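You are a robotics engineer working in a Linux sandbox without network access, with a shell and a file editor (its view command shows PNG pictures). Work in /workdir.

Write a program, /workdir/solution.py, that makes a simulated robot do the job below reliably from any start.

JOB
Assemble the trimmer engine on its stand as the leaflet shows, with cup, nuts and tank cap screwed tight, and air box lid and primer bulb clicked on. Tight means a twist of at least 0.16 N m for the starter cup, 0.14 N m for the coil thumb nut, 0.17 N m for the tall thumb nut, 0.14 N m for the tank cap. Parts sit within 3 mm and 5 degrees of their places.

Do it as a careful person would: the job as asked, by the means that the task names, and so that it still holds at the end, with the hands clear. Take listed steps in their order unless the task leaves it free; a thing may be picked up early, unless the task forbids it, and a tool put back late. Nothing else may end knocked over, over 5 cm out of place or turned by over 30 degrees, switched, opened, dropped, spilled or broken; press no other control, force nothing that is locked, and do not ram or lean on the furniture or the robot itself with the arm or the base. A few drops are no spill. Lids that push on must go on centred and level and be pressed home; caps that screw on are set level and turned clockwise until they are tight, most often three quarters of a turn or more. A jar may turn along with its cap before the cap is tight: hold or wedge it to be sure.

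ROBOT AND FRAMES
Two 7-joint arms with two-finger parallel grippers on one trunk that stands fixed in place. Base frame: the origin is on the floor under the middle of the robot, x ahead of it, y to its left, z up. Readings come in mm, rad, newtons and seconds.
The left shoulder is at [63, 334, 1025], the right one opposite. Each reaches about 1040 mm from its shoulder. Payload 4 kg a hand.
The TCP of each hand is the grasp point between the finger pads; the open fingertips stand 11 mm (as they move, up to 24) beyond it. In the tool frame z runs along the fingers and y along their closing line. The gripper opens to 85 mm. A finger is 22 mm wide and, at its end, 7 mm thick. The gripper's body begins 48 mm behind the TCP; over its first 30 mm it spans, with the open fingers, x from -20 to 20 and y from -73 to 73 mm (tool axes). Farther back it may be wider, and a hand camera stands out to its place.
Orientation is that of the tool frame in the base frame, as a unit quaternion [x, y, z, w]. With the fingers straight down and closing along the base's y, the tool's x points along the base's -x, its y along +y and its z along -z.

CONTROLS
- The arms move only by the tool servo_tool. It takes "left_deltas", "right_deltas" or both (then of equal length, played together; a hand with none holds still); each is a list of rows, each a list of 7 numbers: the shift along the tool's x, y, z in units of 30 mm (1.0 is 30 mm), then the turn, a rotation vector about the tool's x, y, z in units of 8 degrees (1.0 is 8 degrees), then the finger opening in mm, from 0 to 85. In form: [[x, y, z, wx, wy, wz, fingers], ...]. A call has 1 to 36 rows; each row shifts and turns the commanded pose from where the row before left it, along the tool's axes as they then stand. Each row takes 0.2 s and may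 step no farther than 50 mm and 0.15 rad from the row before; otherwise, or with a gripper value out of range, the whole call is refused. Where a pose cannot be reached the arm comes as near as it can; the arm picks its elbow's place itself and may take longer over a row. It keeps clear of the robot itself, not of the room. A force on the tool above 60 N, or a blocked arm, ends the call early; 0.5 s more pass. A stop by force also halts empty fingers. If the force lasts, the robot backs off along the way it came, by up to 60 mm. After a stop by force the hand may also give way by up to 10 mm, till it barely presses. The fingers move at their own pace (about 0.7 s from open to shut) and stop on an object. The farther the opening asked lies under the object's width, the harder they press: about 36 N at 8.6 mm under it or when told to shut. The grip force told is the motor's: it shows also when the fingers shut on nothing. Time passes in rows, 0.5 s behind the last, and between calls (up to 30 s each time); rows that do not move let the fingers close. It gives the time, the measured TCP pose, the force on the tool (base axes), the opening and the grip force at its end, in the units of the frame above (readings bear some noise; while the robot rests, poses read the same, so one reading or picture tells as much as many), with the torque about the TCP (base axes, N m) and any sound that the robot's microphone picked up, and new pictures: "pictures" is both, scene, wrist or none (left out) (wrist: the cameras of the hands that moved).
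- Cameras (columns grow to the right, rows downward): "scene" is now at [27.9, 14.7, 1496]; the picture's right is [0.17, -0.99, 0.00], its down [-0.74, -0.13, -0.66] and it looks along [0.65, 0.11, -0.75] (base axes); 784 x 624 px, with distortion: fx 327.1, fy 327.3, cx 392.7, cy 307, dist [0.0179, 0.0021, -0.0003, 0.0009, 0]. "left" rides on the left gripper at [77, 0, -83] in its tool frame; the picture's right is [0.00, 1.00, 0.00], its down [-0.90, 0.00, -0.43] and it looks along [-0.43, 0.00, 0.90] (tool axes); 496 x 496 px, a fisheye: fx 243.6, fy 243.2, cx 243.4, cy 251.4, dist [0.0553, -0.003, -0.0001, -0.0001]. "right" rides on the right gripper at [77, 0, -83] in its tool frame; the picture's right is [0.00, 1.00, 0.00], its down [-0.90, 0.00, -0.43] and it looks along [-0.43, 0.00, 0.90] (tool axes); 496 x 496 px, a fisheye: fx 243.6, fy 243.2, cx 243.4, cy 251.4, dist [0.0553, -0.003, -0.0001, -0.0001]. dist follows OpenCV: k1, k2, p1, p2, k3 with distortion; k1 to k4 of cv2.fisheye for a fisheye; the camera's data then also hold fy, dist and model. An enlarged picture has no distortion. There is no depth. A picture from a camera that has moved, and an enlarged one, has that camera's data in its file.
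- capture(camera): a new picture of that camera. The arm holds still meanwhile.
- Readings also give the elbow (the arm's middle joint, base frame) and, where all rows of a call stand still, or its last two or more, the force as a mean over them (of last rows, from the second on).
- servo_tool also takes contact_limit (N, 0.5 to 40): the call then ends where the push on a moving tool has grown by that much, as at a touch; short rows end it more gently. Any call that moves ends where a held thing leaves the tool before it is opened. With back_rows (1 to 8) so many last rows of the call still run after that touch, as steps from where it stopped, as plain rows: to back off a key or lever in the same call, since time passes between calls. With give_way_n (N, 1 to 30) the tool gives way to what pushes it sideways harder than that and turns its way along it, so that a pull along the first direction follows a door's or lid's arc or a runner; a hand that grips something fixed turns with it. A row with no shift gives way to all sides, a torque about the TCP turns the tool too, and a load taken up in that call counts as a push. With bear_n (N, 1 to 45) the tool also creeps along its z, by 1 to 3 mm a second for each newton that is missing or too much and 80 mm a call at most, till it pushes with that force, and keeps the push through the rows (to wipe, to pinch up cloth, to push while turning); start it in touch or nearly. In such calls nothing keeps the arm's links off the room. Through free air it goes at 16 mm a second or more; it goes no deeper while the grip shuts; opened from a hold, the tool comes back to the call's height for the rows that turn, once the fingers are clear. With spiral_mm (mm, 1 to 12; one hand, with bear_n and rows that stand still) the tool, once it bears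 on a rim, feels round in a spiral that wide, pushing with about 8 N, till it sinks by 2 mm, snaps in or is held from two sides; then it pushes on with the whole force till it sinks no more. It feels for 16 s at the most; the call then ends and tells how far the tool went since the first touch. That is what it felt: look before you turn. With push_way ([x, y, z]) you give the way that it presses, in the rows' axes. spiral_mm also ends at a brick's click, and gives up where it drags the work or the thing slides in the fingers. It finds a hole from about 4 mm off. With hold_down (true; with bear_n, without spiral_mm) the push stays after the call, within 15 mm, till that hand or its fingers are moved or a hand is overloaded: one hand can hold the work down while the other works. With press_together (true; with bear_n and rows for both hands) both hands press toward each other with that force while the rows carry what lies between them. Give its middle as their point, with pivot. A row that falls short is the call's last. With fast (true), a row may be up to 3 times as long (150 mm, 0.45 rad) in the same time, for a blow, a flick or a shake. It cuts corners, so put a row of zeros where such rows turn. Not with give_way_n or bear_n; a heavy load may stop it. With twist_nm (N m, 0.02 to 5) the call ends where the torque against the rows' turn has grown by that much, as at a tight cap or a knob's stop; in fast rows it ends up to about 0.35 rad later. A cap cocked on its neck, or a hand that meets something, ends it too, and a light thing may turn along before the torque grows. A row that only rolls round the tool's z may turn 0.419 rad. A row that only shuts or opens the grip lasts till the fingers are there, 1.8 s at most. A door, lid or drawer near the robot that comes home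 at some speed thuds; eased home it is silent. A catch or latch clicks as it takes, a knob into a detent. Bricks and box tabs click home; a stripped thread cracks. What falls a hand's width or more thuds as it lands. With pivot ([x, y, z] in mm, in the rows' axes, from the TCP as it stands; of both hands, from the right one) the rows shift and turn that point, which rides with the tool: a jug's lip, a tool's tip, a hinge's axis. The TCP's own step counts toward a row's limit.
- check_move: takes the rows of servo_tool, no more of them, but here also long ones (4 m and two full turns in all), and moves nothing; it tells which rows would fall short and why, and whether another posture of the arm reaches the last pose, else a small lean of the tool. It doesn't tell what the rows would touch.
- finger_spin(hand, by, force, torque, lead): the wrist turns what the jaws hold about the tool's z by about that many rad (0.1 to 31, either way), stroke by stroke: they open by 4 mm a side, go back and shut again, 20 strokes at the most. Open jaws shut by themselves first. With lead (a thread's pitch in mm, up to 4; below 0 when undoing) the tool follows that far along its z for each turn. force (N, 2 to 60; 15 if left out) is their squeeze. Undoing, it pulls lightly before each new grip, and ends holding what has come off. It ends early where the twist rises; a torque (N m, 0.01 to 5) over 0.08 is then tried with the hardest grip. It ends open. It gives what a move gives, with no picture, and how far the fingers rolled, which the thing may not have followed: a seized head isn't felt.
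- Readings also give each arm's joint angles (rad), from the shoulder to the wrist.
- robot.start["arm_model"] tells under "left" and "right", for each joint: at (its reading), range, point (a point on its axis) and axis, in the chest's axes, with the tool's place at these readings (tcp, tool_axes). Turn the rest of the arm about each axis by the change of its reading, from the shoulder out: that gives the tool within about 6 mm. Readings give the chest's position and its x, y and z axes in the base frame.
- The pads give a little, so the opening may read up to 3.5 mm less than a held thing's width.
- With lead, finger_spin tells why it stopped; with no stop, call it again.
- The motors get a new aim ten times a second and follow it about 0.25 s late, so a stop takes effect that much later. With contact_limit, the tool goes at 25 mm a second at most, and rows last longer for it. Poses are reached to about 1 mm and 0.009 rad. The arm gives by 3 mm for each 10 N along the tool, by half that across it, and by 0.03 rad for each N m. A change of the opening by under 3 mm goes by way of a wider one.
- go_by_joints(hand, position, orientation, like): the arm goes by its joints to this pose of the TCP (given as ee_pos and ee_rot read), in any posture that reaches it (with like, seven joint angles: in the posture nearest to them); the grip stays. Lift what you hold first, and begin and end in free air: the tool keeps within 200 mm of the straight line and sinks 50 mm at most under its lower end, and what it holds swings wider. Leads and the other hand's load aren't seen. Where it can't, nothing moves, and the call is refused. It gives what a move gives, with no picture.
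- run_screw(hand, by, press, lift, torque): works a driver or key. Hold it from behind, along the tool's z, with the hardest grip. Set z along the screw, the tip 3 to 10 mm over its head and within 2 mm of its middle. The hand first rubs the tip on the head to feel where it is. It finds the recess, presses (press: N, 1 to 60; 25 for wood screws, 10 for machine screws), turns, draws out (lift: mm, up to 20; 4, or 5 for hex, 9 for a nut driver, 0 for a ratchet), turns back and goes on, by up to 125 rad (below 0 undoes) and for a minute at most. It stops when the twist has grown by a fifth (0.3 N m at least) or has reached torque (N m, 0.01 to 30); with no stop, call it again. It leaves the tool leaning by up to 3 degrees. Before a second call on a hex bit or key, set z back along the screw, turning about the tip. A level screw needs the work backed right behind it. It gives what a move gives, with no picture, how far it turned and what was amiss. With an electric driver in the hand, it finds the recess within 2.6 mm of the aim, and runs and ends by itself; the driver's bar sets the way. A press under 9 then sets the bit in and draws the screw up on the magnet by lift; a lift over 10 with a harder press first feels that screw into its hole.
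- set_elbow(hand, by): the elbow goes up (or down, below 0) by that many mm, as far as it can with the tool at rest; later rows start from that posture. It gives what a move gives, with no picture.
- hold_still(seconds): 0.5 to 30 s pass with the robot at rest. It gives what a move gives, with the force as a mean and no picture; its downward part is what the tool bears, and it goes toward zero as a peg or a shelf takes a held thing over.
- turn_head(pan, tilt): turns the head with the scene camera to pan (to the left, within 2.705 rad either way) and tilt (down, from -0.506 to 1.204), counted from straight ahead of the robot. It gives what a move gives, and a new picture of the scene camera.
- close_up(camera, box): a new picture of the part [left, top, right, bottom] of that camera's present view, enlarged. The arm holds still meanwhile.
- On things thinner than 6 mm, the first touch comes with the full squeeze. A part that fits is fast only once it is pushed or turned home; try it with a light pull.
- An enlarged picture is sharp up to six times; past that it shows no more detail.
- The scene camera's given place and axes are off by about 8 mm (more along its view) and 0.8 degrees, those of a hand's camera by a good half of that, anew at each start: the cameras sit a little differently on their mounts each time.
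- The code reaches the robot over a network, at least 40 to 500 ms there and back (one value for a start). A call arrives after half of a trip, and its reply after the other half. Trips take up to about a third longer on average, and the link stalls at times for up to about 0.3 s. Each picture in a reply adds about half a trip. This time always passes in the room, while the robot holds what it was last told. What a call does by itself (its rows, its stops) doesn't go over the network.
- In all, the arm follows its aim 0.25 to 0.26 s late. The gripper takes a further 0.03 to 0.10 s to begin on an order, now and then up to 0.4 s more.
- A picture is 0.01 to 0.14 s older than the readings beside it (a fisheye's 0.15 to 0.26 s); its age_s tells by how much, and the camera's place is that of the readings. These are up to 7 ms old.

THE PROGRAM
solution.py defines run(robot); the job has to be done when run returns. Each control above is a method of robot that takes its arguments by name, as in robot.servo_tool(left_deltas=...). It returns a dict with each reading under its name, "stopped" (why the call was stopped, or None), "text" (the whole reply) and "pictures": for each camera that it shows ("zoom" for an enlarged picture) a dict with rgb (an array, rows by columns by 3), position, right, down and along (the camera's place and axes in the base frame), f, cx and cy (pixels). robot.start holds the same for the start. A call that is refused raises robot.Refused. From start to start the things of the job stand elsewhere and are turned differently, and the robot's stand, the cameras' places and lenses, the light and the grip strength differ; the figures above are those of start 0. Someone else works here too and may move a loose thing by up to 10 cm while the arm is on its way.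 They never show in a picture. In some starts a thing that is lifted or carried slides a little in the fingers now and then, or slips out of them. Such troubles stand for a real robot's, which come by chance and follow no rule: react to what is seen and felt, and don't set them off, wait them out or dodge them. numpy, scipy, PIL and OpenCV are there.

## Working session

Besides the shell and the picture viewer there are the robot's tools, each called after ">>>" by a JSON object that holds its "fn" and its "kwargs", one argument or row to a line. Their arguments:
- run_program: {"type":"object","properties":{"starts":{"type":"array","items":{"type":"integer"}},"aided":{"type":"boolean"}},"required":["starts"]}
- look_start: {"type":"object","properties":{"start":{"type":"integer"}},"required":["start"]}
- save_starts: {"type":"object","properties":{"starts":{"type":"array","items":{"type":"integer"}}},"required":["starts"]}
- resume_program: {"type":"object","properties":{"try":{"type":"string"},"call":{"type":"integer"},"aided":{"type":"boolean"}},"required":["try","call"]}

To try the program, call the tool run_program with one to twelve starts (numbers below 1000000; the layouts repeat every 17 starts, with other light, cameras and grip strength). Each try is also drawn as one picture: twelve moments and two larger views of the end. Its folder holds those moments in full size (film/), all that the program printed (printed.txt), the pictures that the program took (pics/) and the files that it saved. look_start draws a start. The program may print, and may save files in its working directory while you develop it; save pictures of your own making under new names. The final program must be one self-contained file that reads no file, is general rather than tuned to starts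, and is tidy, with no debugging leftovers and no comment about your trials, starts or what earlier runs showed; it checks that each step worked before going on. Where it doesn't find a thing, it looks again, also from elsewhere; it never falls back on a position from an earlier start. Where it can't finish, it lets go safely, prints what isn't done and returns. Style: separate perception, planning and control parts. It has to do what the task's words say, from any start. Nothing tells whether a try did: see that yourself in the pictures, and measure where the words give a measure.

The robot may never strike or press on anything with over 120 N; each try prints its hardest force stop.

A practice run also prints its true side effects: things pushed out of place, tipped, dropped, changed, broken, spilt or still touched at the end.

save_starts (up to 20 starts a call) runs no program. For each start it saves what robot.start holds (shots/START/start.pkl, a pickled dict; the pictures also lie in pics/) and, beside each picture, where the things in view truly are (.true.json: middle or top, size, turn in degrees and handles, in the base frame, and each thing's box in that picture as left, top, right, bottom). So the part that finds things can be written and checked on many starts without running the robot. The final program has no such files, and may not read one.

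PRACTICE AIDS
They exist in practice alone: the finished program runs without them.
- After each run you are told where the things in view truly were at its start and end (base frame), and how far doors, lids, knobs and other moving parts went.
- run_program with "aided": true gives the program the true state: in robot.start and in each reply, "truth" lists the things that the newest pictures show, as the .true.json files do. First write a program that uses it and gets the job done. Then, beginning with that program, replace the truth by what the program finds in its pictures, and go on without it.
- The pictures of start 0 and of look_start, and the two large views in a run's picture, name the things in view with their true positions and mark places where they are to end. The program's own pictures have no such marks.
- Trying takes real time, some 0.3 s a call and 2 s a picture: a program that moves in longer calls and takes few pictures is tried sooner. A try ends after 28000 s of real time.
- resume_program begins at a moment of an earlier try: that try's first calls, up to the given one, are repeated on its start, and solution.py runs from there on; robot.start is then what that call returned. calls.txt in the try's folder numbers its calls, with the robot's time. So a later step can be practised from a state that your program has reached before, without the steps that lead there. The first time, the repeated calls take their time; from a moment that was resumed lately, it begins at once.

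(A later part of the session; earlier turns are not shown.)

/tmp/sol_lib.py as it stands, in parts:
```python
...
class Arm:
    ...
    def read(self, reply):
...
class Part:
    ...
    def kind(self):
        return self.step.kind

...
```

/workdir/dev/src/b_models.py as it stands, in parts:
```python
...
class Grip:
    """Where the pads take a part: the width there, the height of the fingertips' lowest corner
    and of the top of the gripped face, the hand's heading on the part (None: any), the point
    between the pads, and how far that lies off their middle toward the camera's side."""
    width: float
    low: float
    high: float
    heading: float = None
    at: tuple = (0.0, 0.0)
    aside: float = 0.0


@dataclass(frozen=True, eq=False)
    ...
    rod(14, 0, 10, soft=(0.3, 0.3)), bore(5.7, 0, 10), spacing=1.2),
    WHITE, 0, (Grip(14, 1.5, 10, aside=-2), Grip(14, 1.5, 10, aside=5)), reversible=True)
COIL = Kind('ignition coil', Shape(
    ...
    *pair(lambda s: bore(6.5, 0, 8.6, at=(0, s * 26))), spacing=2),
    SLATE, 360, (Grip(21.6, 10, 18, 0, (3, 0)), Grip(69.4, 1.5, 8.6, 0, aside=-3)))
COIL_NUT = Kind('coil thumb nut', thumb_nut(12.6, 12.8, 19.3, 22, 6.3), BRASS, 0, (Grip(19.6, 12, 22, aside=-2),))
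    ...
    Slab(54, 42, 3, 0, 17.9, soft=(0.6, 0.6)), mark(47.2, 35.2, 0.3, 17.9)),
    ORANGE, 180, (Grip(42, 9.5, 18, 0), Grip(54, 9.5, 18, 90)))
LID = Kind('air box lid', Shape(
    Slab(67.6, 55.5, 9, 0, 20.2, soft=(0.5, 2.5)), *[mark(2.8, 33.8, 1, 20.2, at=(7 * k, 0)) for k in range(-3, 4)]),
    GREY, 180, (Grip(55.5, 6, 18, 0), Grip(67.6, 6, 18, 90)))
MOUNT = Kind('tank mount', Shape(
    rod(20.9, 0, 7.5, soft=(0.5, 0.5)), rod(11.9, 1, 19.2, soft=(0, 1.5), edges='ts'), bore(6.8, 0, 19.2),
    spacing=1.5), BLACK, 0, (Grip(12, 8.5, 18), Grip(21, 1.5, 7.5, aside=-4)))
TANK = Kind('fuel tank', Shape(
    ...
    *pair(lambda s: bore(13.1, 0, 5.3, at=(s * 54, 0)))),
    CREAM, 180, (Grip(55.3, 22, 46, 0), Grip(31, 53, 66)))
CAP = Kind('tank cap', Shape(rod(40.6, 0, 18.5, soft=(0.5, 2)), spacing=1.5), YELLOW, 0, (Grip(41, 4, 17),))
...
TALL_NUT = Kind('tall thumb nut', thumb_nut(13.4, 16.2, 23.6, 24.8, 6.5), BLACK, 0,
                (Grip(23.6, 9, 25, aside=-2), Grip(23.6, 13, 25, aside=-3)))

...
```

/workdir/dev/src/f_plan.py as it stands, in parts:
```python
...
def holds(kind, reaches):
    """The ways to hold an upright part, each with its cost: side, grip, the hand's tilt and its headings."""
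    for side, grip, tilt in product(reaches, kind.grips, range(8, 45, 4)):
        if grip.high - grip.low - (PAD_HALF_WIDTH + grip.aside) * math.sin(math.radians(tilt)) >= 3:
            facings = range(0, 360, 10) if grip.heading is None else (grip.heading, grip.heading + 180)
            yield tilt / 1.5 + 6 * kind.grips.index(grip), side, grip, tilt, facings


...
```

```bash
cd /workdir/dev
python3 - <<'E'
def sub(f,a,b,n=1):
    s=open(f).read(); assert s.count(a)>=1,(f,a); open(f,'w').write(s.replace(a,b) if n==0 else s.replace(a,b,n))
f='src/b_models.py'
sub(f,"    aside: float = 0.0\n","    aside: float = 0.0\n    cost: float = 0.0\n")
sub(f,"between the pads, and how far that lies off their middle toward the camera's side.","between the pads, how far that lies off their middle toward the camera's side, and the cost\n    of using this grip rather than the best.")
sub(f,"Grip(14, 1.5, 10, aside=5)","Grip(14, 1.5, 10, aside=5, cost=6)")
sub(f,"Grip(69.4, 1.5, 8.6, 0, aside=-3)","Grip(69.4, 1.5, 8.6, 0, aside=-3, cost=40)")
sub(f,"Grip(54, 9.5, 18, 90)","Grip(54, 9.5, 18, 90, cost=6)")
sub(f,"Grip(67.6, 6, 18, 90)","Grip(67.6, 6, 18, 90, cost=6)")
sub(f,"Grip(21, 1.5, 7.5, aside=-4)","Grip(21, 1.5, 7.5, aside=-4, cost=40)")
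sub(f,"Grip(31, 53, 66)","Grip(31, 53, 66, cost=6)")
sub(f,"Grip(23.6, 13, 25, aside=-3)","Grip(23.6, 13, 25, aside=-3, cost=6)")
sub('src/f_plan.py',"tilt / 1.5 + 6 * kind.grips.index(grip)","tilt / 1.5 + grip.cost")
E
python3 build.py harness.py; python3 tplan.py 0 5
```

```text
2620 1229
0 7s flyw l0 t8 r-1/0 m6/6 | cup l0 t8 r0/19 m6/6 |    FAST l0 t8 r50 m6 | spac l0 t8 r0/6 m6/4 | spac l0 t20 r33/10 m6/4 | coil l0 t12 r55/18 m6/1 | nut l0 t8 r3/16 m6/6 |    FAST l0 t12 r46 m6 | nut l0 t12 r0/20 m6/6 |    FAST l0 t12 r40 m6 | bulb r0 t8 r3/13 m6/6 |    FAST r0 t8 r13 m6 | filt r0 t16 r-27/-24 m6/6 | lid r0 t16 r1/-24 m6/6 |    FAST r0 t16 r-24 m6 | moun l0 t8 r-1/-1 m6/2 | moun l0 t8 r-1/0 m6/2 | tank l1 t8 r-1/29 m6/6 | cap l0 t8 r2/19 m6/4 |    FAST l0 t8 r49 m4 | cove l0 t8 r-16/9 m6/6 | star r0 t20 r13/-14 m6/6 | nut r1 t28 r-1/22 m6/6 |    FAST l1 t8 r44 m6 | nut r0 t16 r-1/50 m6/6 |    FAST l1 t8 r44 m6
5 4s flyw l0 t8 r-1/0 m6/6 | cup l0 t8 r0/19 m6/6 | spac l0 t8 r-2/6 m6/4 | spac l0 t20 r22/10 m6/4 | coil l0 t12 r44/18 m6/1 | nut l0 t8 r4/16 m6/6 | nut l0 t12 r1/20 m6/6 | bulb r0 t8 r1/13 m6/6 | filt r0 t16 r-14/-24 m6/6 | lid r0 t16 r-25/-24 m6/6 | moun l0 t8 r-1/-1 m6/2 | moun l0 t8 r-1/0 m6/2 | tank l1 t8 r-10/0 m6/6 | cap l0 t8 r-3/19 m6/4 | cove l0 t8 r-14/9 m6/6 | star r0 t28 r8/-14 m6/6 | nut r0 t36 r-3/42 m6/6 | nut r0 t16 r1/50 m6/6
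```

>>> {"fn": "run_program", "kwargs": {
  "starts": [18,19,20,21,22,23,24,25,26,27,28,29],
  "aided": true
}}

```text
start 18: the simulator could not run this start; take another

start 19: the simulator could not run this start; take another

start 20: the simulator could not run this start; take another

start 21: the simulator could not run this start; take another

start 22: the simulator could not run this start; take another

start 23: the simulator could not run this start; take another

start 24: the simulator could not run this start; take another

start 25: the simulator could not run this start; take another

start 26: the simulator could not run this start; take another

start 27: the simulator could not run this start; take another

start 28: the simulator could not run this start; take another

start 29: the simulator could not run this start; take another
```

```bash
cd /workdir/runs; ls -d * | tail -20; ls -la 025* 2>/dev/null | head -40; df -h /workdir | tail -1; du -sh /workdir/runs
```

```text
023_start3
023_start4
024_start0
024_start1
024_start17
024_start2
024_start3
024_start5
025_start18
025_start19
025_start20
025_start21
025_start22
025_start23
025_start24
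025_start25
025_start26
025_start27
025_start28
025_start29
025_start18:
total 26980
drwxr-xr-x  4 agent agent    4096 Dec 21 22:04 .
drwxr-xr-x 61 agent agent    4096 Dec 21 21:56 ..
drwxr-xr-x  2 agent agent    4096 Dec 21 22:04 .link
-rw-r--r--  1 agent agent   65111 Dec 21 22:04 calls.log
-rw-r--r--  1 agent agent 2221538 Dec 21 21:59 fit0065.pkl
-rw-r--r--  1 agent agent 2221538 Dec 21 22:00 fit0083.pkl
-rw-r--r--  1 agent agent    3227 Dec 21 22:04 notes.txt
drwxr-xr-x  2 agent agent    4096 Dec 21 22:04 pics
-rw-r--r--  1 agent agent      36 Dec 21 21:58 printed.txt
-rw-r--r--  1 agent agent   98623 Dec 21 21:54 solution.py
-rw-r--r--  1 agent agent  738681 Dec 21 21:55 v010.pkl
-rw-r--r--  1 agent agent  738681 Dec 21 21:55 v014.pkl
-rw-r--r--  1 agent agent  738681 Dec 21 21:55 v017.pkl
-rw-r--r--  1 agent agent  738681 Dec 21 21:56 v021.pkl
-rw-r--r--  1 agent agent  738681 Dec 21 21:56 v025.pkl
-rw-r--r--  1 agent agent  738681 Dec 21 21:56 v028.pkl
-rw-r--r--  1 agent agent  738681 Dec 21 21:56 v031.pkl
-rw-r--r--  1 agent agent  738681 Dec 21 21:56 v035.pkl
-rw-r--r--  1 agent agent  738681 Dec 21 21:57 v041.pkl
-rw-r--r--  1 agent agent  738681 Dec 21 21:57 v045.pkl
-rw-r--r--  1 agent agent  738681 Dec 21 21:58 v047.pkl
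-rw-r--r--  1 agent agent  738681 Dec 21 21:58 v049.pkl
-rw-r--r--  1 agent agent  738681 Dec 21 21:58 v054.pkl
-rw-r--r--  1 agent agent  738681 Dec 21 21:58 v056.pkl
-rw-r--r--  1 agent agent  738681 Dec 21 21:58 v059.pkl
-rw-r--r--  1 agent agent  738681 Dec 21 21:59 v062.pkl
-rw-r--r--  1 agent agent  738681 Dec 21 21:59 v065.pkl
-rw-r--r--  1 agent agent  738681 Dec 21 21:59 v068.pkl
-rw-r--r--  1 agent agent  738681 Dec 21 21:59 v071.pkl
-rw-r--r--  1 agent agent  738681 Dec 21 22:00 v074.pkl
-rw-r--r--  1 agent agent  738681 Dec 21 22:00 v077.pkl
-rw-r--r--  1 agent agent  738681 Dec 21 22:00 v080.pkl
-rw-r--r--  1 agent agent  738681 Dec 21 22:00 v083.pkl
-rw-r--r--  1 agent agent  738681 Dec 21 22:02 v086.pkl
-rw-r--r--  1 agent agent  738681 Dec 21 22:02 v090.pkl
-rw-r--r--  1 agent agent  738681 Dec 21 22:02 v092.pkl
-rw-r--r--  1 agent agent  738681 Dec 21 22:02 v095.pkl
-rw-r--r--  1 agent agent  738681 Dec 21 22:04 v101.pkl
/dev/vda        252G  3.4G   78G   5% /
2.0G	/workdir/runs
```

```bash
cd /workdir/runs; for d in 025_start*; do echo "$d $(stat -c %y $d/calls.log | cut -c12-19) $(grep -c '^#' $d/calls.log) $(grep time_s $d/calls.log | tail -1) $(cat $d/printed.txt | tr '\n' '|' | cut -c1-150)"; done; cat 025_start18/notes.txt | cut -c1-200; free -m; ps aux | head -20; cat /sys/fs/cgroup/memory.events /sys/fs/cgroup/memory.max 2>/dev/null
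```

```text
025_start18 22:04:54 101 time_s: 245.8 starter cup: it is not where it was|
025_start19 22:04:44 82 time_s: 183.3 
025_start20 22:04:49 92 time_s: 217.7 
025_start21 22:04:57 91 time_s: 243.8 
025_start22 22:04:57 92 time_s: 225.8 
025_start23 22:04:50 82 time_s: 190.5 starter cup: it is not where it was|starter cup: the left arm did not get there (stopped in row 5 (left hand): the arm was blocked (forearm on somethi
025_start24 22:04:50 96 time_s: 262.4 starter cup: it is not where it was|
025_start25 22:04:47 94 time_s: 234.0 
025_start26 22:04:57 94 time_s: 223.8 
025_start27 22:04:49 75 time_s: 197.6 
025_start28 22:04:56 83 time_s: 198.6 
025_start29 22:04:46 88 time_s: 254.8 
21: calibrated left [0.69 0.84 9.8 0.44 -0.01 -0.39] [695.1 100.4 740.8] 0.15 0.91
22: travelled 20 [2.8 0.50 -2.1] [-0.74 0.36 -0.11 1.7 0.06 0.87 -0.09] 
35: calibrated right [2.7 1.4 5.5 0.55 -0.08 0.04] [694.9 99.7 739.3] 0.41 0.89
36: travelled 26 [-2.3 0.70 1.2] [-0.08 0.41 0.81 1.8 -0.39 0.93 0.33] 
39: #### 0 flywheel Placing left tilt 8 8 grip 0 from [567.0 330.0 740.0] 0
40: travelled 12 [-1.4 -1.4 2.0] [-0.17 0.65 -0.25 1.8 0.26 0.61 -0.22] 
41: seen [0.36 1.3] 0.80
43: down [-0.10 -0.23 0.22] 
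45: seen [0.46 0.56] 0.77
45: gripped 33.70 23.60 [0.18 0.51 -0.64 0.02 0.16 0.11] bias [-0.20 0.41 -0.06 -0.26 -1.0 -0.01]
47: hold [0.34 0.06 -0.61 0.27 -0.59 0.00] 0.81 33.70
48: travelled 17 [1.6 -0.83 0.68] [0.23 0.91 -0.30 0.94 0.26 1.2 -0.14] 
49: hold [-0.63 0.21 1.1 0.28 0.81 -0.00] 0.93 33.70
50: aimed at [-0.16 0.36 43.9 0.06 -0.10 0.10] F [-0.04 -0.09 -3.0] M [-0.01 -0.01 0.02] 33.70 
51: lowered at [-0.16 0.23 -0.20 -0.02 -0.35 0.21] F [0.13 0.21 0.85] M [-0.03 -0.03 -0.04] 33.70 
54: inspected [-0.18 -0.24 1.4 0.23 0.14 0.00] [0.94 0.95 0.94 0.71]
54: #### 1 starter cup Placing left tilt 8 8 grip 0 from [562.0 205.0 740.0] 0
55: travelled 8 [-0.42 0.00 -0.38] [0.09 0.70 -0.24 1.7 0.29 0.60 -0.32] 
56: seen [-0.90 -5.2] 0.00
57: TROUBLE it is not where it was
58: travelled 5 [0.44 0.18 0.71] [0.09 0.47 -0.20 2.1 0.36 0.27 -0.34] 
60: travelled 14 [-0.34 -0.06 0.77] [-1.2 1.4 -1.3 2.0 0.96 0.48 0.71] 
63: travelled 17 [-1.1 2.0 -0.53] [1.6 1.1 1.00 2.1 -3.0 -0.29 1.4] 
65: tried [562.1 205.3 748.0] 0.00 [549.6 191.2 748.1] 180
65:    truth [([518, 134, 748], 0)]
66: travelled 14 [1.2 -0.16 0.02] [0.92 0.42 0.92 2.0 -0.68 0.62 0.65] 
69: travelled 14 [-0.08 -1.1 -1.1] [-1.2 1.0 -1.1 2.0 0.00 0.48 1.5] 
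72: travelled 17 [-1.2 -0.53 0.76] [1.8 1.5 1.8 2.1 -1.1 0.93 -0.50] 
74: spots [518.0 134.0 748.0 518.0 134.0 748.0 519.0 134.0 748.0 519.0 134.0 748.0 519.0 134.0 748.0 519.0 134.0 748.0] 7s
74:    truth [([518, 134, 748], 0)]
75: travelled 15 [0.43 0.13 -1.1] [1.3 0.83 1.4 2.2 -1.4 0.91 1.3] 
78: travelled 14 [-0.81 0.03 -0.00] [-0.93 1.1 -0.93 2.1 -0.30 0.30 1.9] 
81: travelled 17 [-1.0 0.59 -2.5] [0.79 0.88 -0.47 2.1 -1.7 -1.2 0.25] 
83: tried [518.5 134.4 748.2] 0.96 [518.3 134.1 747.4] 0
83:    truth [([518, 134, 748], 0)]
83: #### 1 starter cup Placing left tilt 8 8 grip 0 from [518.0 134.0 739.0] 0
84: travelled 15 [1.0 -2.0 1.7] [-0.14 0.88 -0.91 1.8 -2.2 -0.84 2.3] 
86: seen [-0.25 0.22] 0.89
88: down [-0.04 1.1 -0.75] 
90: seen [-0.75 1.2] 0.87
90: gripped 34.70 23.70 [0.52 0.15 -0.33 0.05 -0.10 -0.46] bias [-0.05 -0.02 0.11 0.02 -0.15 -0.00]
92: hold [-0.62 -0.17 1.0 -0.05 0.70 -0.00] 0.85 34.70
93: travelled 13 [0.80 -0.23 0.19] [0.17 0.98 -0.55 0.93 -2.6 -1.2 2.5] 
95: hold [-0.04 -0.02 -0.10 0.02 -0.77 0.00] 0.89 34.70
96: aimed at [0.20 0.29 14.5 -0.07 -0.15 -0.50] F [-0.08 -0.06 -0.55] M [-0.04 0.00 0.00] 34.70 
97: lowered at [1.3 0.10 2.2 -0.07 -0.15 -0.39] F [-3.1 1.8 1.5] M [0.01 0.02 0.02] 34.70 
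98: stroke at [1.0 -0.71 2.3 -0.19 -0.12 -40.2] F [-1.8 2.5 3.1] M [0.23 0.00 0.02] 34.70 
101: inspected [0.17 -0.09 -0.62 0.36 0.32 -0.00] [0.94 0.95 0.75 0.57]
101: #### 1 starter cup Screwing left tilt 8 8 grip 0 from [695.0 100.0 836.0] 0
               total        used        free      shared  buff/cache   available
Mem:            3987         352        3642          13         218        3635
Swap:              0           0           0
USER       PID %CPU %MEM    VSZ   RSS TTY      STAT START   TIME COMMAND
root         1  0.4  0.3  67956 13660 ?        S<Ll 17:37   1:10 /process_api --firecracker-init --addr 0.0.0.0:2024 --max-ws-buffer-size 32768 --block-local-connections --log-vsock-port 5002 --control-vsock-port 5001 --listen-vsock-port 2024 --tcp-readiness-only --auth-required
root         2  0.0  0.0      0     0 ?        S    17:37   0:00 [kthreadd]
root         3  0.0  0.0      0     0 ?        S    17:37   0:00 [pool_workqueue_release]
root         4  0.0  0.0      0     0 ?        I<   17:37   0:00 [kworker/R-rcu_gp]
root         5  0.0  0.0      0     0 ?        I<   17:37   0:00 [kworker/R-sync_wq]
root         6  0.0  0.0      0     0 ?        I<   17:37   0:00 [kworker/R-kvfree_rcu_reclaim]
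root         7  0.0  0.0      0     0 ?        I<   17:37   0:00 [kworker/R-slub_flushwq]
root         8  0.0  0.0      0     0 ?        I<   17:37   0:00 [kworker/R-netns]
root        10  0.0  0.0      0     0 ?        I<   17:37   0:00 [kworker/0:0H-events_highpri]
root        12  0.0  0.0      0     0 ?        I    17:37   0:00 [kworker/u8:0-writeback]
root        13  0.0  0.0      0     0 ?        I<   17:37   0:00 [kworker/R-mm_percpu_wq]
root        14  0.0  0.0      0     0 ?        S    17:37   0:00 [ksoftirqd/0]
root        15  0.0  0.0      0     0 ?        I    17:37   0:01 [rcu_preempt]
root        16  0.0  0.0      0     0 ?        S    17:37   0:00 [rcu_exp_par_gp_kthread_worker/0]
root        17  0.0  0.0      0     0 ?        S    17:37   0:00 [rcu_exp_gp_kthread_worker]
root        18  0.0  0.0      0     0 ?        S    17:37   0:00 [migration/0]
root        19  0.0  0.0      0     0 ?        I<   17:37   0:00 [kworker/R-vmap_drain]
root        20  0.0  0.0      0     0 ?        I<   17:37   0:00 [kworker/R-vmap_drain_helpers]
root        21  0.0  0.0      0     0 ?        S    17:37   0:00 [cpuhp/0]
```

```bash
dmesg 2>/dev/null | tail -8 | cut -c1-200; cd /workdir/runs; ls -la 025_start18/.link; cat 025_start23/printed.txt; grep -A14 TROUBLE 025_start23/notes.txt | cut -c1-220 | head -40; grep -h -E 'TWISTS|held|TROUBLE' 025_start*/notes.txt | cut -c1-150
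```

```text
total 1024
drwxr-xr-x 2 agent agent 4096 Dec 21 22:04 .
drwxr-xr-x 4 agent agent 4096 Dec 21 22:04 ..
-rw-r--r-- 1 agent agent 5499 Jan  1  1970 answer0
-rw-r--r-- 1 agent agent 3893 Jan  1  1970 answer1
-rw-r--r-- 1 agent agent 2464 Jan  1  1970 answer10
-rw-r--r-- 1 agent agent 4216 Jan  1  1970 answer100
-rw-r--r-- 1 agent agent 2465 Jan  1  1970 answer101
-rw-r--r-- 1 agent agent 4197 Jan  1  1970 answer11
-rw-r--r-- 1 agent agent 4037 Jan  1  1970 answer12
-rw-r--r-- 1 agent agent 4213 Jan  1  1970 answer13
-rw-r--r-- 1 agent agent 2464 Jan  1  1970 answer14
-rw-r--r-- 1 agent agent 4205 Jan  1  1970 answer15
-rw-r--r-- 1 agent agent 4193 Jan  1  1970 answer16
-rw-r--r-- 1 agent agent 2464 Jan  1  1970 answer17
-rw-r--r-- 1 agent agent 4209 Jan  1  1970 answer18
-rw-r--r-- 1 agent agent 4043 Jan  1  1970 answer19
-rw-r--r-- 1 agent agent 3911 Jan  1  1970 answer2
-rw-r--r-- 1 agent agent 4215 Jan  1  1970 answer20
-rw-r--r-- 1 agent agent 2464 Jan  1  1970 answer21
-rw-r--r-- 1 agent agent 4205 Jan  1  1970 answer22
-rw-r--r-- 1 agent agent 4211 Jan  1  1970 answer23
-rw-r--r-- 1 agent agent 4207 Jan  1  1970 answer24
-rw-r--r-- 1 agent agent 2464 Jan  1  1970 answer25
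-rw-r--r-- 1 agent agent 4191 Jan  1  1970 answer26
-rw-r--r-- 1 agent agent 4193 Jan  1  1970 answer27
-rw-r--r-- 1 agent agent 2464 Jan  1  1970 answer28
-rw-r--r-- 1 agent agent 4229 Jan  1  1970 answer29
-rw-r--r-- 1 agent agent 3946 Jan  1  1970 answer3
-rw-r--r-- 1 agent agent 4223 Jan  1  1970 answer30
-rw-r--r-- 1 agent agent 2464 Jan  1  1970 answer31
-rw-r--r-- 1 agent agent 4205 Jan  1  1970 answer32
-rw-r--r-- 1 agent agent 4047 Jan  1  1970 answer33
-rw-r--r-- 1 agent agent 4213 Jan  1  1970 answer34
-rw-r--r-- 1 agent agent 2464 Jan  1  1970 answer35
-rw-r--r-- 1 agent agent 4217 Jan  1  1970 answer36
-rw-r--r-- 1 agent agent 2464 Jan  1  1970 answer37
-rw-r--r-- 1 agent agent 2464 Jan  1  1970 answer38
-rw-r--r-- 1 agent agent 2464 Jan  1  1970 answer39
-rw-r--r-- 1 agent agent 2464 Jan  1  1970 answer4
-rw-r--r-- 1 agent agent 4211 Jan  1  1970 answer40
-rw-r--r-- 1 agent agent 2464 Jan  1  1970 answer41
-rw-r--r-- 1 agent agent 4213 Jan  1  1970 answer42
-rw-r--r-- 1 agent agent 4047 Jan  1  1970 answer43
-rw-r--r-- 1 agent agent 4225 Jan  1  1970 answer44
-rw-r--r-- 1 agent agent 2464 Jan  1  1970 answer45
-rw-r--r-- 1 agent agent 4213 Jan  1  1970 answer46
-rw-r--r-- 1 agent agent 2464 Jan  1  1970 answer47
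-rw-r--r-- 1 agent agent 4222 Jan  1  1970 answer48
-rw-r--r-- 1 agent agent 2463 Jan  1  1970 answer49
-rw-r--r-- 1 agent agent 3944 Jan  1  1970 answer5
-rw-r--r-- 1 agent agent 4235 Jan  1  1970 answer50
-rw-r--r-- 1 agent agent 4211 Jan  1  1970 answer51
-rw-r--r-- 1 agent agent 4221 Jan  1  1970 answer52
-rw-r--r-- 1 agent agent 4217 Jan  1  1970 answer53
-rw-r--r-- 1 agent agent 2464 Jan  1  1970 answer54
-rw-r--r-- 1 agent agent 4205 Jan  1  1970 answer55
-rw-r--r-- 1 agent agent 2464 Jan  1  1970 answer56
-rw-r--r-- 1 agent agent 4203 Jan  1  1970 answer57
-rw-r--r-- 1 agent agent 4217 Jan  1  1970 answer58
-rw-r--r-- 1 agent agent 2464 Jan  1  1970 answer59
-rw-r--r-- 1 agent agent 2464 Jan  1  1970 answer6
-rw-r--r-- 1 agent agent 4315 Jan  1  1970 answer60
-rw-r--r-- 1 agent agent 4163 Jan  1  1970 answer61
-rw-r--r-- 1 agent agent 2464 Jan  1  1970 answer62
-rw-r--r-- 1 agent agent 4209 Jan  1  1970 answer63
-rw-r--r-- 1 agent agent 4055 Jan  1  1970 answer64
-rw-r--r-- 1 agent agent 2464 Jan  1  1970 answer65
-rw-r--r-- 1 agent agent 4205 Jan  1  1970 answer66
-rw-r--r-- 1 agent agent 4051 Jan  1  1970 answer67
-rw-r--r-- 1 agent agent 2464 Jan  1  1970 answer68
-rw-r--r-- 1 agent agent 4317 Jan  1  1970 answer69
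-rw-r--r-- 1 agent agent 2464 Jan  1  1970 answer7
-rw-r--r-- 1 agent agent 4063 Jan  1  1970 answer70
-rw-r--r-- 1 agent agent 2464 Jan  1  1970 answer71
-rw-r--r-- 1 agent agent 4203 Jan  1  1970 answer72
-rw-r--r-- 1 agent agent 4051 Jan  1  1970 answer73
-rw-r--r-- 1 agent agent 2464 Jan  1  1970 answer74
-rw-r--r-- 1 agent agent 4209 Jan  1  1970 answer75
-rw-r--r-- 1 agent agent 4049 Jan  1  1970 answer76
-rw-r--r-- 1 agent agent 2464 Jan  1  1970 answer77
-rw-r--r-- 1 agent agent 4201 Jan  1  1970 answer78
-rw-r--r-- 1 agent agent 4057 Jan  1  1970 answer79
-rw-r--r-- 1 agent agent 4211 Jan  1  1970 answer8
-rw-r--r-- 1 agent agent 2464 Jan  1  1970 answer80
-rw-r--r-- 1 agent agent 4207 Jan  1  1970 answer81
-rw-r--r-- 1 agent agent 4053 Jan  1  1970 answer82
-rw-r--r-- 1 agent agent 2464 Jan  1  1970 answer83
-rw-r--r-- 1 agent agent 4213 Jan  1  1970 answer84
-rw-r--r-- 1 agent agent 4061 Jan  1  1970 answer85
-rw-r--r-- 1 agent agent 2464 Jan  1  1970 answer86
-rw-r--r-- 1 agent agent 4217 Jan  1  1970 answer87
-rw-r--r-- 1 agent agent 4051 Jan  1  1970 answer88
-rw-r--r-- 1 agent agent 4221 Jan  1  1970 answer89
-rw-r--r-- 1 agent agent 4211 Jan  1  1970 answer9
-rw-r--r-- 1 agent agent 2464 Jan  1  1970 answer90
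-rw-r--r-- 1 agent agent 4223 Jan  1  1970 answer91
-rw-r--r-- 1 agent agent 2464 Jan  1  1970 answer92
-rw-r--r-- 1 agent agent 4223 Jan  1  1970 answer93
-rw-r--r-- 1 agent agent 4063 Jan  1  1970 answer94
-rw-r--r-- 1 agent agent 2464 Jan  1  1970 answer95
-rw-r--r-- 1 agent agent 4217 Jan  1  1970 answer96
-rw-r--r-- 1 agent agent 4213 Jan  1  1970 answer97
-rw-r--r-- 1 agent agent 4080 Jan  1  1970 answer98
-rw-r--r-- 1 agent agent 4206 Jan  1  1970 answer99
-rw-r--r-- 1 agent agent  325 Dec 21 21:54 call1
-rw-r--r-- 1 agent agent   91 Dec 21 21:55 call10
-rw-r--r-- 1 agent agent  686 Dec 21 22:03 call100
-rw-r--r-- 1 agent agent   92 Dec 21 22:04 call101
-rw-r--r-- 1 agent agent 1639 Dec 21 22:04 call102
-rw-r--r-- 1 agent agent 1722 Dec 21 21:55 call11
-rw-r--r-- 1 agent agent   73 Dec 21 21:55 call12
-rw-r--r-- 1 agent agent  160 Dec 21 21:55 call13
-rw-r--r-- 1 agent agent   90 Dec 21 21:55 call14
-rw-r--r-- 1 agent agent 1575 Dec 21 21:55 call15
-rw-r--r-- 1 agent agent  160 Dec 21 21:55 call16
-rw-r--r-- 1 agent agent   90 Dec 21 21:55 call17
-rw-r--r-- 1 agent agent 1574 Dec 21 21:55 call18
-rw-r--r-- 1 agent agent   73 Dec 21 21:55 call19
-rw-r--r-- 1 agent agent  326 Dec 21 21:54 call2
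-rw-r--r-- 1 agent agent  160 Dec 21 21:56 call20
-rw-r--r-- 1 agent agent   90 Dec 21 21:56 call21
-rw-r--r-- 1 agent agent 2816 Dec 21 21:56 call22
-rw-r--r-- 1 agent agent 2774 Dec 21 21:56 call23
-rw-r--r-- 1 agent agent  161 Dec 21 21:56 call24
-rw-r--r-- 1 agent agent   92 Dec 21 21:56 call25
-rw-r--r-- 1 agent agent 1732 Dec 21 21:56 call26
-rw-r--r-- 1 agent agent  161 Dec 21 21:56 call27
-rw-r--r-- 1 agent agent   91 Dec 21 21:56 call28
-rw-r--r-- 1 agent agent 1573 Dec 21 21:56 call29
-rw-r--r-- 1 agent agent   72 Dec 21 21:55 call3
-rw-r--r-- 1 agent agent  161 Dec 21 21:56 call30
-rw-r--r-- 1 agent agent   91 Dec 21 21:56 call31
-rw-r--r-- 1 agent agent 1579 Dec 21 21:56 call32
-rw-r--r-- 1 agent agent   74 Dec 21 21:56 call33
-rw-r--r-- 1 agent agent  161 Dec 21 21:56 call34
-rw-r--r-- 1 agent agent   91 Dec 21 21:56 call35
-rw-r--r-- 1 agent agent 3585 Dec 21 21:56 call36
-rw-r--r-- 1 agent agent   93 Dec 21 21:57 call37
-rw-r--r-- 1 agent agent   93 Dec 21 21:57 call38
-rw-r--r-- 1 agent agent   93 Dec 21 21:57 call39
-rw-r--r-- 1 agent agent   93 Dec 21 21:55 call4
-rw-r--r-- 1 agent agent 1757 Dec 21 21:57 call40
-rw-r--r-- 1 agent agent   92 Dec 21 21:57 call41
-rw-r--r-- 1 agent agent  438 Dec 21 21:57 call42
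-rw-r--r-- 1 agent agent  571 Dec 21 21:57 call43
-rw-r--r-- 1 agent agent  195 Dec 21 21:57 call44
-rw-r--r-- 1 agent agent   92 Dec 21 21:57 call45
-rw-r--r-- 1 agent agent  392 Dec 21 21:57 call46
-rw-r--r-- 1 agent agent   92 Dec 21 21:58 call47
-rw-r--r-- 1 agent agent 2446 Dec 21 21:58 call48
-rw-r--r-- 1 agent agent   92 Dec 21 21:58 call49
-rw-r--r-- 1 agent agent  102 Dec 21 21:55 call5
-rw-r--r-- 1 agent agent  284 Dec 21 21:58 call50
-rw-r--r-- 1 agent agent 1246 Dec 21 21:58 call51
-rw-r--r-- 1 agent agent  198 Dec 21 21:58 call52
-rw-r--r-- 1 agent agent  692 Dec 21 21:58 call53
-rw-r--r-- 1 agent agent   92 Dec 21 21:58 call54
-rw-r--r-- 1 agent agent 1230 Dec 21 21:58 call55
-rw-r--r-- 1 agent agent   92 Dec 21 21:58 call56
-rw-r--r-- 1 agent agent  681 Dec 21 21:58 call57
-rw-r--r-- 1 agent agent  782 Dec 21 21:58 call58
-rw-r--r-- 1 agent agent   92 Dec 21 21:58 call59
-rw-r--r-- 1 agent agent   93 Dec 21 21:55 call6
-rw-r--r-- 1 agent agent 2021 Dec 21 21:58 call60
-rw-r--r-- 1 agent agent   73 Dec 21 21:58 call61
-rw-r--r-- 1 agent agent   92 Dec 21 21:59 call62
-rw-r--r-- 1 agent agent 3139 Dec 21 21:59 call63
-rw-r--r-- 1 agent agent   73 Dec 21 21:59 call64
-rw-r--r-- 1 agent agent   92 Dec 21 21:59 call65
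-rw-r--r-- 1 agent agent 2039 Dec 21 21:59 call66
-rw-r--r-- 1 agent agent   73 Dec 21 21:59 call67
-rw-r--r-- 1 agent agent   92 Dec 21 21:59 call68
-rw-r--r-- 1 agent agent 1985 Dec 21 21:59 call69
-rw-r--r-- 1 agent agent   93 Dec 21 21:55 call7
-rw-r--r-- 1 agent agent   73 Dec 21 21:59 call70
-rw-r--r-- 1 agent agent   92 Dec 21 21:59 call71
-rw-r--r-- 1 agent agent 3176 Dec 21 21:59 call72
-rw-r--r-- 1 agent agent   73 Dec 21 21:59 call73
-rw-r--r-- 1 agent agent   92 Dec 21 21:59 call74
-rw-r--r-- 1 agent agent 2139 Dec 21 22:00 call75
-rw-r--r-- 1 agent agent   73 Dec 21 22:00 call76
-rw-r--r-- 1 agent agent   92 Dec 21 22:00 call77
-rw-r--r-- 1 agent agent 2028 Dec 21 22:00 call78
-rw-r--r-- 1 agent agent   73 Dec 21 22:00 call79
-rw-r--r-- 1 agent agent 2085 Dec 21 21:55 call8
-rw-r--r-- 1 agent agent   92 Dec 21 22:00 call80
-rw-r--r-- 1 agent agent 3000 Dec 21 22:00 call81
-rw-r--r-- 1 agent agent   73 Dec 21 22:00 call82
-rw-r--r-- 1 agent agent   92 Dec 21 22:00 call83
-rw-r--r-- 1 agent agent 2219 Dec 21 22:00 call84
-rw-r--r-- 1 agent agent   73 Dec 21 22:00 call85
-rw-r--r-- 1 agent agent   92 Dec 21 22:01 call86
-rw-r--r-- 1 agent agent  440 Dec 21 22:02 call87
-rw-r--r-- 1 agent agent  723 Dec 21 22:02 call88
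-rw-r--r-- 1 agent agent  195 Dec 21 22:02 call89
-rw-r--r-- 1 agent agent  160 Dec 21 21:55 call9
-rw-r--r-- 1 agent agent   92 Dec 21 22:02 call90
-rw-r--r-- 1 agent agent  396 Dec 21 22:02 call91
-rw-r--r-- 1 agent agent   92 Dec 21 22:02 call92
-rw-r--r-- 1 agent agent 1853 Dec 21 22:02 call93
-rw-r--r-- 1 agent agent   73 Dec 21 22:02 call94
-rw-r--r-- 1 agent agent   92 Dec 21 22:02 call95
-rw-r--r-- 1 agent agent  283 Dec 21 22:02 call96
-rw-r--r-- 1 agent agent  530 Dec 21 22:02 call97
-rw-r--r-- 1 agent agent  920 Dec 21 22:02 call98
-rw-r--r-- 1 agent agent  198 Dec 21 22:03 call99
-rw-r--r-- 1 agent agent    5 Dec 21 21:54 pid
-rw-r--r-- 1 agent agent    0 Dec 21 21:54 up
starter cup: it is not where it was
starter cup: the left arm did not get there (stopped in row 5 (left hand): the arm was blocked (forearm on something outside); the commanded pose is now the measured one)
starter cup: the left arm did not get there (stopped in row 3 (left hand): the arm was blocked (forearm on something outside); the commanded pose is now the measured one)
starter cup: the left arm did not get there (stopped in row 3 (left hand): the arm was blocked (forearm on something outside); the commanded pose is now the measured one)
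starter cup: the left arm did not get there (stopped in row 3 (left hand): the arm was blocked (forearm on something outside); the commanded pose is now the measured one)
60: TROUBLE it is not where it was
61: travelled 4 [0.41 -0.32 -0.44] [0.01 0.48 -0.25 2.1 0.47 0.29 -0.46] 
63: travelled 14 [-0.99 -2.0 -0.08] [-1.2 1.4 -1.3 2.0 1.0 0.52 0.68] 
66: travelled 18 [4.4 77.8 16.3] [-1.2 1.3 -1.1 2.1 0.21 0.17 1.2] hardest press of base, trunk or arm so far: 62 N | stops so far: 2 | stopped in row 5 (left hand): the arm was blocked (forearm on something outside); th
66: TROUBLE the left arm did not get there (stopped in row 5 (left hand): the arm was blocked (forearm on something outside); the commanded pose is now the measured one)
67: travelled 15 [-20.7 6.3 -22.3] [-1.2 1.3 -1.1 2.2 0.20 0.12 1.2] hardest press of base, trunk or arm so far: 63 N | stops so far: 3 | stopped in row 3 (left hand): the arm was blocked (forearm on something outside); 
67: TROUBLE the left arm did not get there (stopped in row 3 (left hand): the arm was blocked (forearm on something outside); the commanded pose is now the measured one)
68: travelled 14 [-21.1 4.3 -26.2] [-1.2 1.3 -1.1 2.2 0.18 0.07 1.2] hardest press of base, trunk or arm so far: 63 N | stops so far: 4 | stopped in row 3 (left hand): the arm was blocked (forearm on something outside); 
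68: TROUBLE the left arm did not get there (stopped in row 3 (left hand): the arm was blocked (forearm on something outside); the commanded pose is now the measured one)
69: travelled 14 [-20.7 3.9 -29.0] [-1.1 1.3 -1.1 2.2 0.17 0.02 1.1] hardest press of base, trunk or arm so far: 63 N | stops so far: 5 | stopped in row 3 (left hand): the arm was blocked (forearm on something outside); 
69: TROUBLE the left arm did not get there (stopped in row 3 (left hand): the arm was blocked (forearm on something outside); the commanded pose is now the measured one)
70: travelled 14 [0.31 0.18 0.26] [0.43 0.47 0.33 2.1 -0.55 0.30 0.53] hardest press of base, trunk or arm so far: 63 N | stops so far: 5
72: travelled 14 [0.31 0.33 0.22] [-1.1 1.1 -1.0 2.0 0.01 0.29 1.6] hardest press of base, trunk or arm so far: 63 N | stops so far: 5
75: travelled 17 [-0.22 1.3 0.52] [1.5 1.1 0.99 2.1 -3.0 -0.29 1.4] hardest press of base, trunk or arm so far: 63 N | stops so far: 5
77: tried [568.3 230.3 747.8] 0.00 [574.8 220.7 747.9] 180
77:    truth [([594, 327, 748], 0)]
78: travelled 14 [-1.3 -1.2 0.16] [0.89 0.41 0.93 2.0 -0.69 0.62 0.66] hardest press of base, trunk or arm so far: 63 N | stops so far: 5
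81: travelled 14 [0.65 0.31 1.0] [-1.3 1.0 -1.1 2.0 0.02 0.48 1.5] hardest press of base, trunk or arm so far: 63 N | stops so far: 5
57: TROUBLE it is not where it was
67: SPIRAL at [-0.09 -0.09 4.3 -0.08 -0.17 -0.15] F [-2.3 0.44 5.4] M [-0.03 0.03 -0.01] 35.30 stopped in row 2 (left hand): it sank and bears again, 
60: TROUBLE it is not where it was
66: TROUBLE the left arm did not get there (stopped in row 5 (left hand): the arm was blocked (forearm on something outside); the commanded pose is no
67: TROUBLE the left arm did not get there (stopped in row 3 (left hand): the arm was blocked (forearm on something outside); the commanded pose is no
68: TROUBLE the left arm did not get there (stopped in row 3 (left hand): the arm was blocked (forearm on something outside); the commanded pose is no
69: TROUBLE the left arm did not get there (stopped in row 3 (left hand): the arm was blocked (forearm on something outside); the commanded pose is no
60: TROUBLE it is not where it was
69: SPIRAL at [0.26 0.31 4.0 0.22 -0.59 -0.21] F [-2.5 1.3 5.1] M [0.02 0.03 -0.01] 35.80 stopped in row 2 (left hand): it sank and bears again, or is
```

```bash
cd /workdir/dev; wc -l src/*.py harness.py build.py; cat build.py; cat harness.py
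```

```text
  250 src/a_geometry.py
  214 src/b_models.py
  201 src/c_view.py
  190 src/d_finding.py
   84 src/e_reach.py
  255 src/f_plan.py
  157 src/g_arm.py
  195 src/h_work.py
  405 src/i_skills.py
   92 harness.py
    5 build.py
 2048 total
import sys,glob
src=''.join(open(f).read() for f in sorted(glob.glob('/workdir/dev/src/*.py')))
for t in sys.argv[1:]: src+='\n\n'+open('/workdir/dev/'+t).read()
open('/workdir/solution.py','w').write(src)
compile(src,'solution.py','exec')


# ---- dev harness ----
import pickle, copyreg, traceback, time as _time
np.set_printoptions(suppress=True, precision=2, linewidth=200)
def fmt(a):
    if isinstance(a,(float,np.floating)): return '%.2f'%a
    if isinstance(a,np.ndarray): return '['+' '.join('%.2f'%v if abs(v)<1 else '%.1f'%v for v in a.ravel())+']'
    return str(a)
def note(*a):
    line='%d: '%Spy.count+' '.join(fmt(x) for x in a)
    open('notes.txt','a').write(line+'\n')
class Spy:
    count=0; robot=None; pics=0; truth=None
    def __getattr__(self,name):
        if name.startswith('__'): raise AttributeError(name)
        f=getattr(Spy.robot,name)
        if not callable(f) or isinstance(f,type): return f
        def call(**k):
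            r=f(**k); Spy.count+=1
            if r.get('truth'): Spy.truth=r['truth']
            brief={a:(('%d rows'%len(b)) if a.endswith('deltas') else b) for a,b in k.items() if a not in('pictures',)}
            open('calls.log','a').write('#%d %s %s\n%s\n'%(Spy.count,name,brief,r.get('text','')))
            return r
        return call
def _ids():
    g=globals(); d={id(v):k for k,v in g.items() if (isinstance(v,type) and v.__module__==Spy.__module__) or isinstance(v,(Kind,Shape))}
    d.update({id(s):'STEPS[%d]'%i for i,s in enumerate(STEPS)}); d.update({id(s.kind.shape):'STEPS[%d].kind.shape'%i for i,s in enumerate(STEPS)}); return d
def save_state(name,obj):
    ids=_ids()
    class P(pickle.Pickler):
        def persistent_id(self,o): return 'Spy()' if isinstance(o,Spy) else None
        def reducer_override(self,o):
            if id(o) in ids: return (eval,('__import__("builtins")._G.get(%r) or eval(%r,__import__("builtins")._G)'%(ids[id(o)],ids[id(o)]),))
            return NotImplemented
    with open(f'state_{name}.pkl','wb') as f: P(f).dump((Spy.count,obj))
    note('== state',name,'call',Spy.count)
def load_state(run,name):
    import glob,builtins
    builtins._G=globals()
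    d=glob.glob(f'/workdir/runs/{run}')[0]
    class U(pickle.Unpickler):
        def persistent_load(self,p): return Spy()
    Spy.count,obj=U(open(f'{d}/state_{name}.pkl','rb')).load(); return obj
_look=Arm.look
def _logged_look(self,target,radius):
    v=_look(self,target,radius)
    pickle.dump(dict(rgb=v.rgb,f=v.focal,cx=v.centre[0],cy=v.centre[1],pose=v.pose,tool=self.pose,gap=self.gap),open('v%03d.pkl'%Spy.count,'wb'))
    return v
Arm.look=_logged_look
def tail(arm):
    t=arm.reply['text'].split('head pan, tilt')[-1].split('\n',1)
    return t[1][:200].replace('the commanded pose now lies on the row','').replace('\n',' | ') if len(t)>1 else ''
def state(h,name):
    note(name,'at',untwist(inverse(h.plan.goal)@h.carried),'F',h.arm.force,'M',h.arm.moment,h.arm.gap,tail(h.arm))
_names={id(v):k for k,v in list(globals().items()) if isinstance(v,Shape)}
_names.update({id(s.kind.shape):s.kind.name for s in STEPS})
def _pack(v):
    return dict(rgb=v.rgb,f=v.focal,cx=v.centre[0],cy=v.centre[1],pose=v.pose,screens=[(round(2*(sh.slabs[0].pose[1,3]-3.5)),p) for sh,p in v.screens])
def _truth():
    t=Spy.truth
    return t.get('things',t) if isinstance(t,dict) else t
def dump(tag,views,known,**k):
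    t=_truth()
    if t and 'kind' in k:
        key=k['kind'].split()[-1]
        note('   truth',[(np.round(x['centre']).astype(int).tolist(),x.get('tilt')) for x in t if x['name'].split()[-1]==key and (key!='nut' or x['name']==k['kind'])])
    pickle.dump(dict(views=[_pack(v) for v in views],known=[(_names[id(s)],p) for s,p in known],truth=t,**k),open('%s%04d.pkl'%(tag,Spy.count),'wb'))
_likely=likely_spots
def likely_spots(views,kind,relief,known,fixtures):
    t0=_time.time(); r=_likely(views,kind,relief,known,fixtures)
    note('spots',np.round(r),'%.0fs'%(_time.time()-t0)); dump('wide',views,known,kind=kind.name); return r
_complete=complete
def complete(place,part):
    try:
        if _complete(place,part): return True
        note('GAVE UP',part.kind.name)
    except Exception:
        note('CRASH',traceback.format_exc())
        for arm in place.arms.values():
            arm.set_opening(arm.gap+10); arm.follow([shift(z=50)@arm.pose])
    part.done=True
    return True
def resume(robot,run,name):
    Spy.robot=robot
    place=load_state(run,name)
    for arm in place.arms.values(): arm.read(robot.start)
    return place
_run=run
def run(robot):
    Spy.robot=robot
    _run(Spy())
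```

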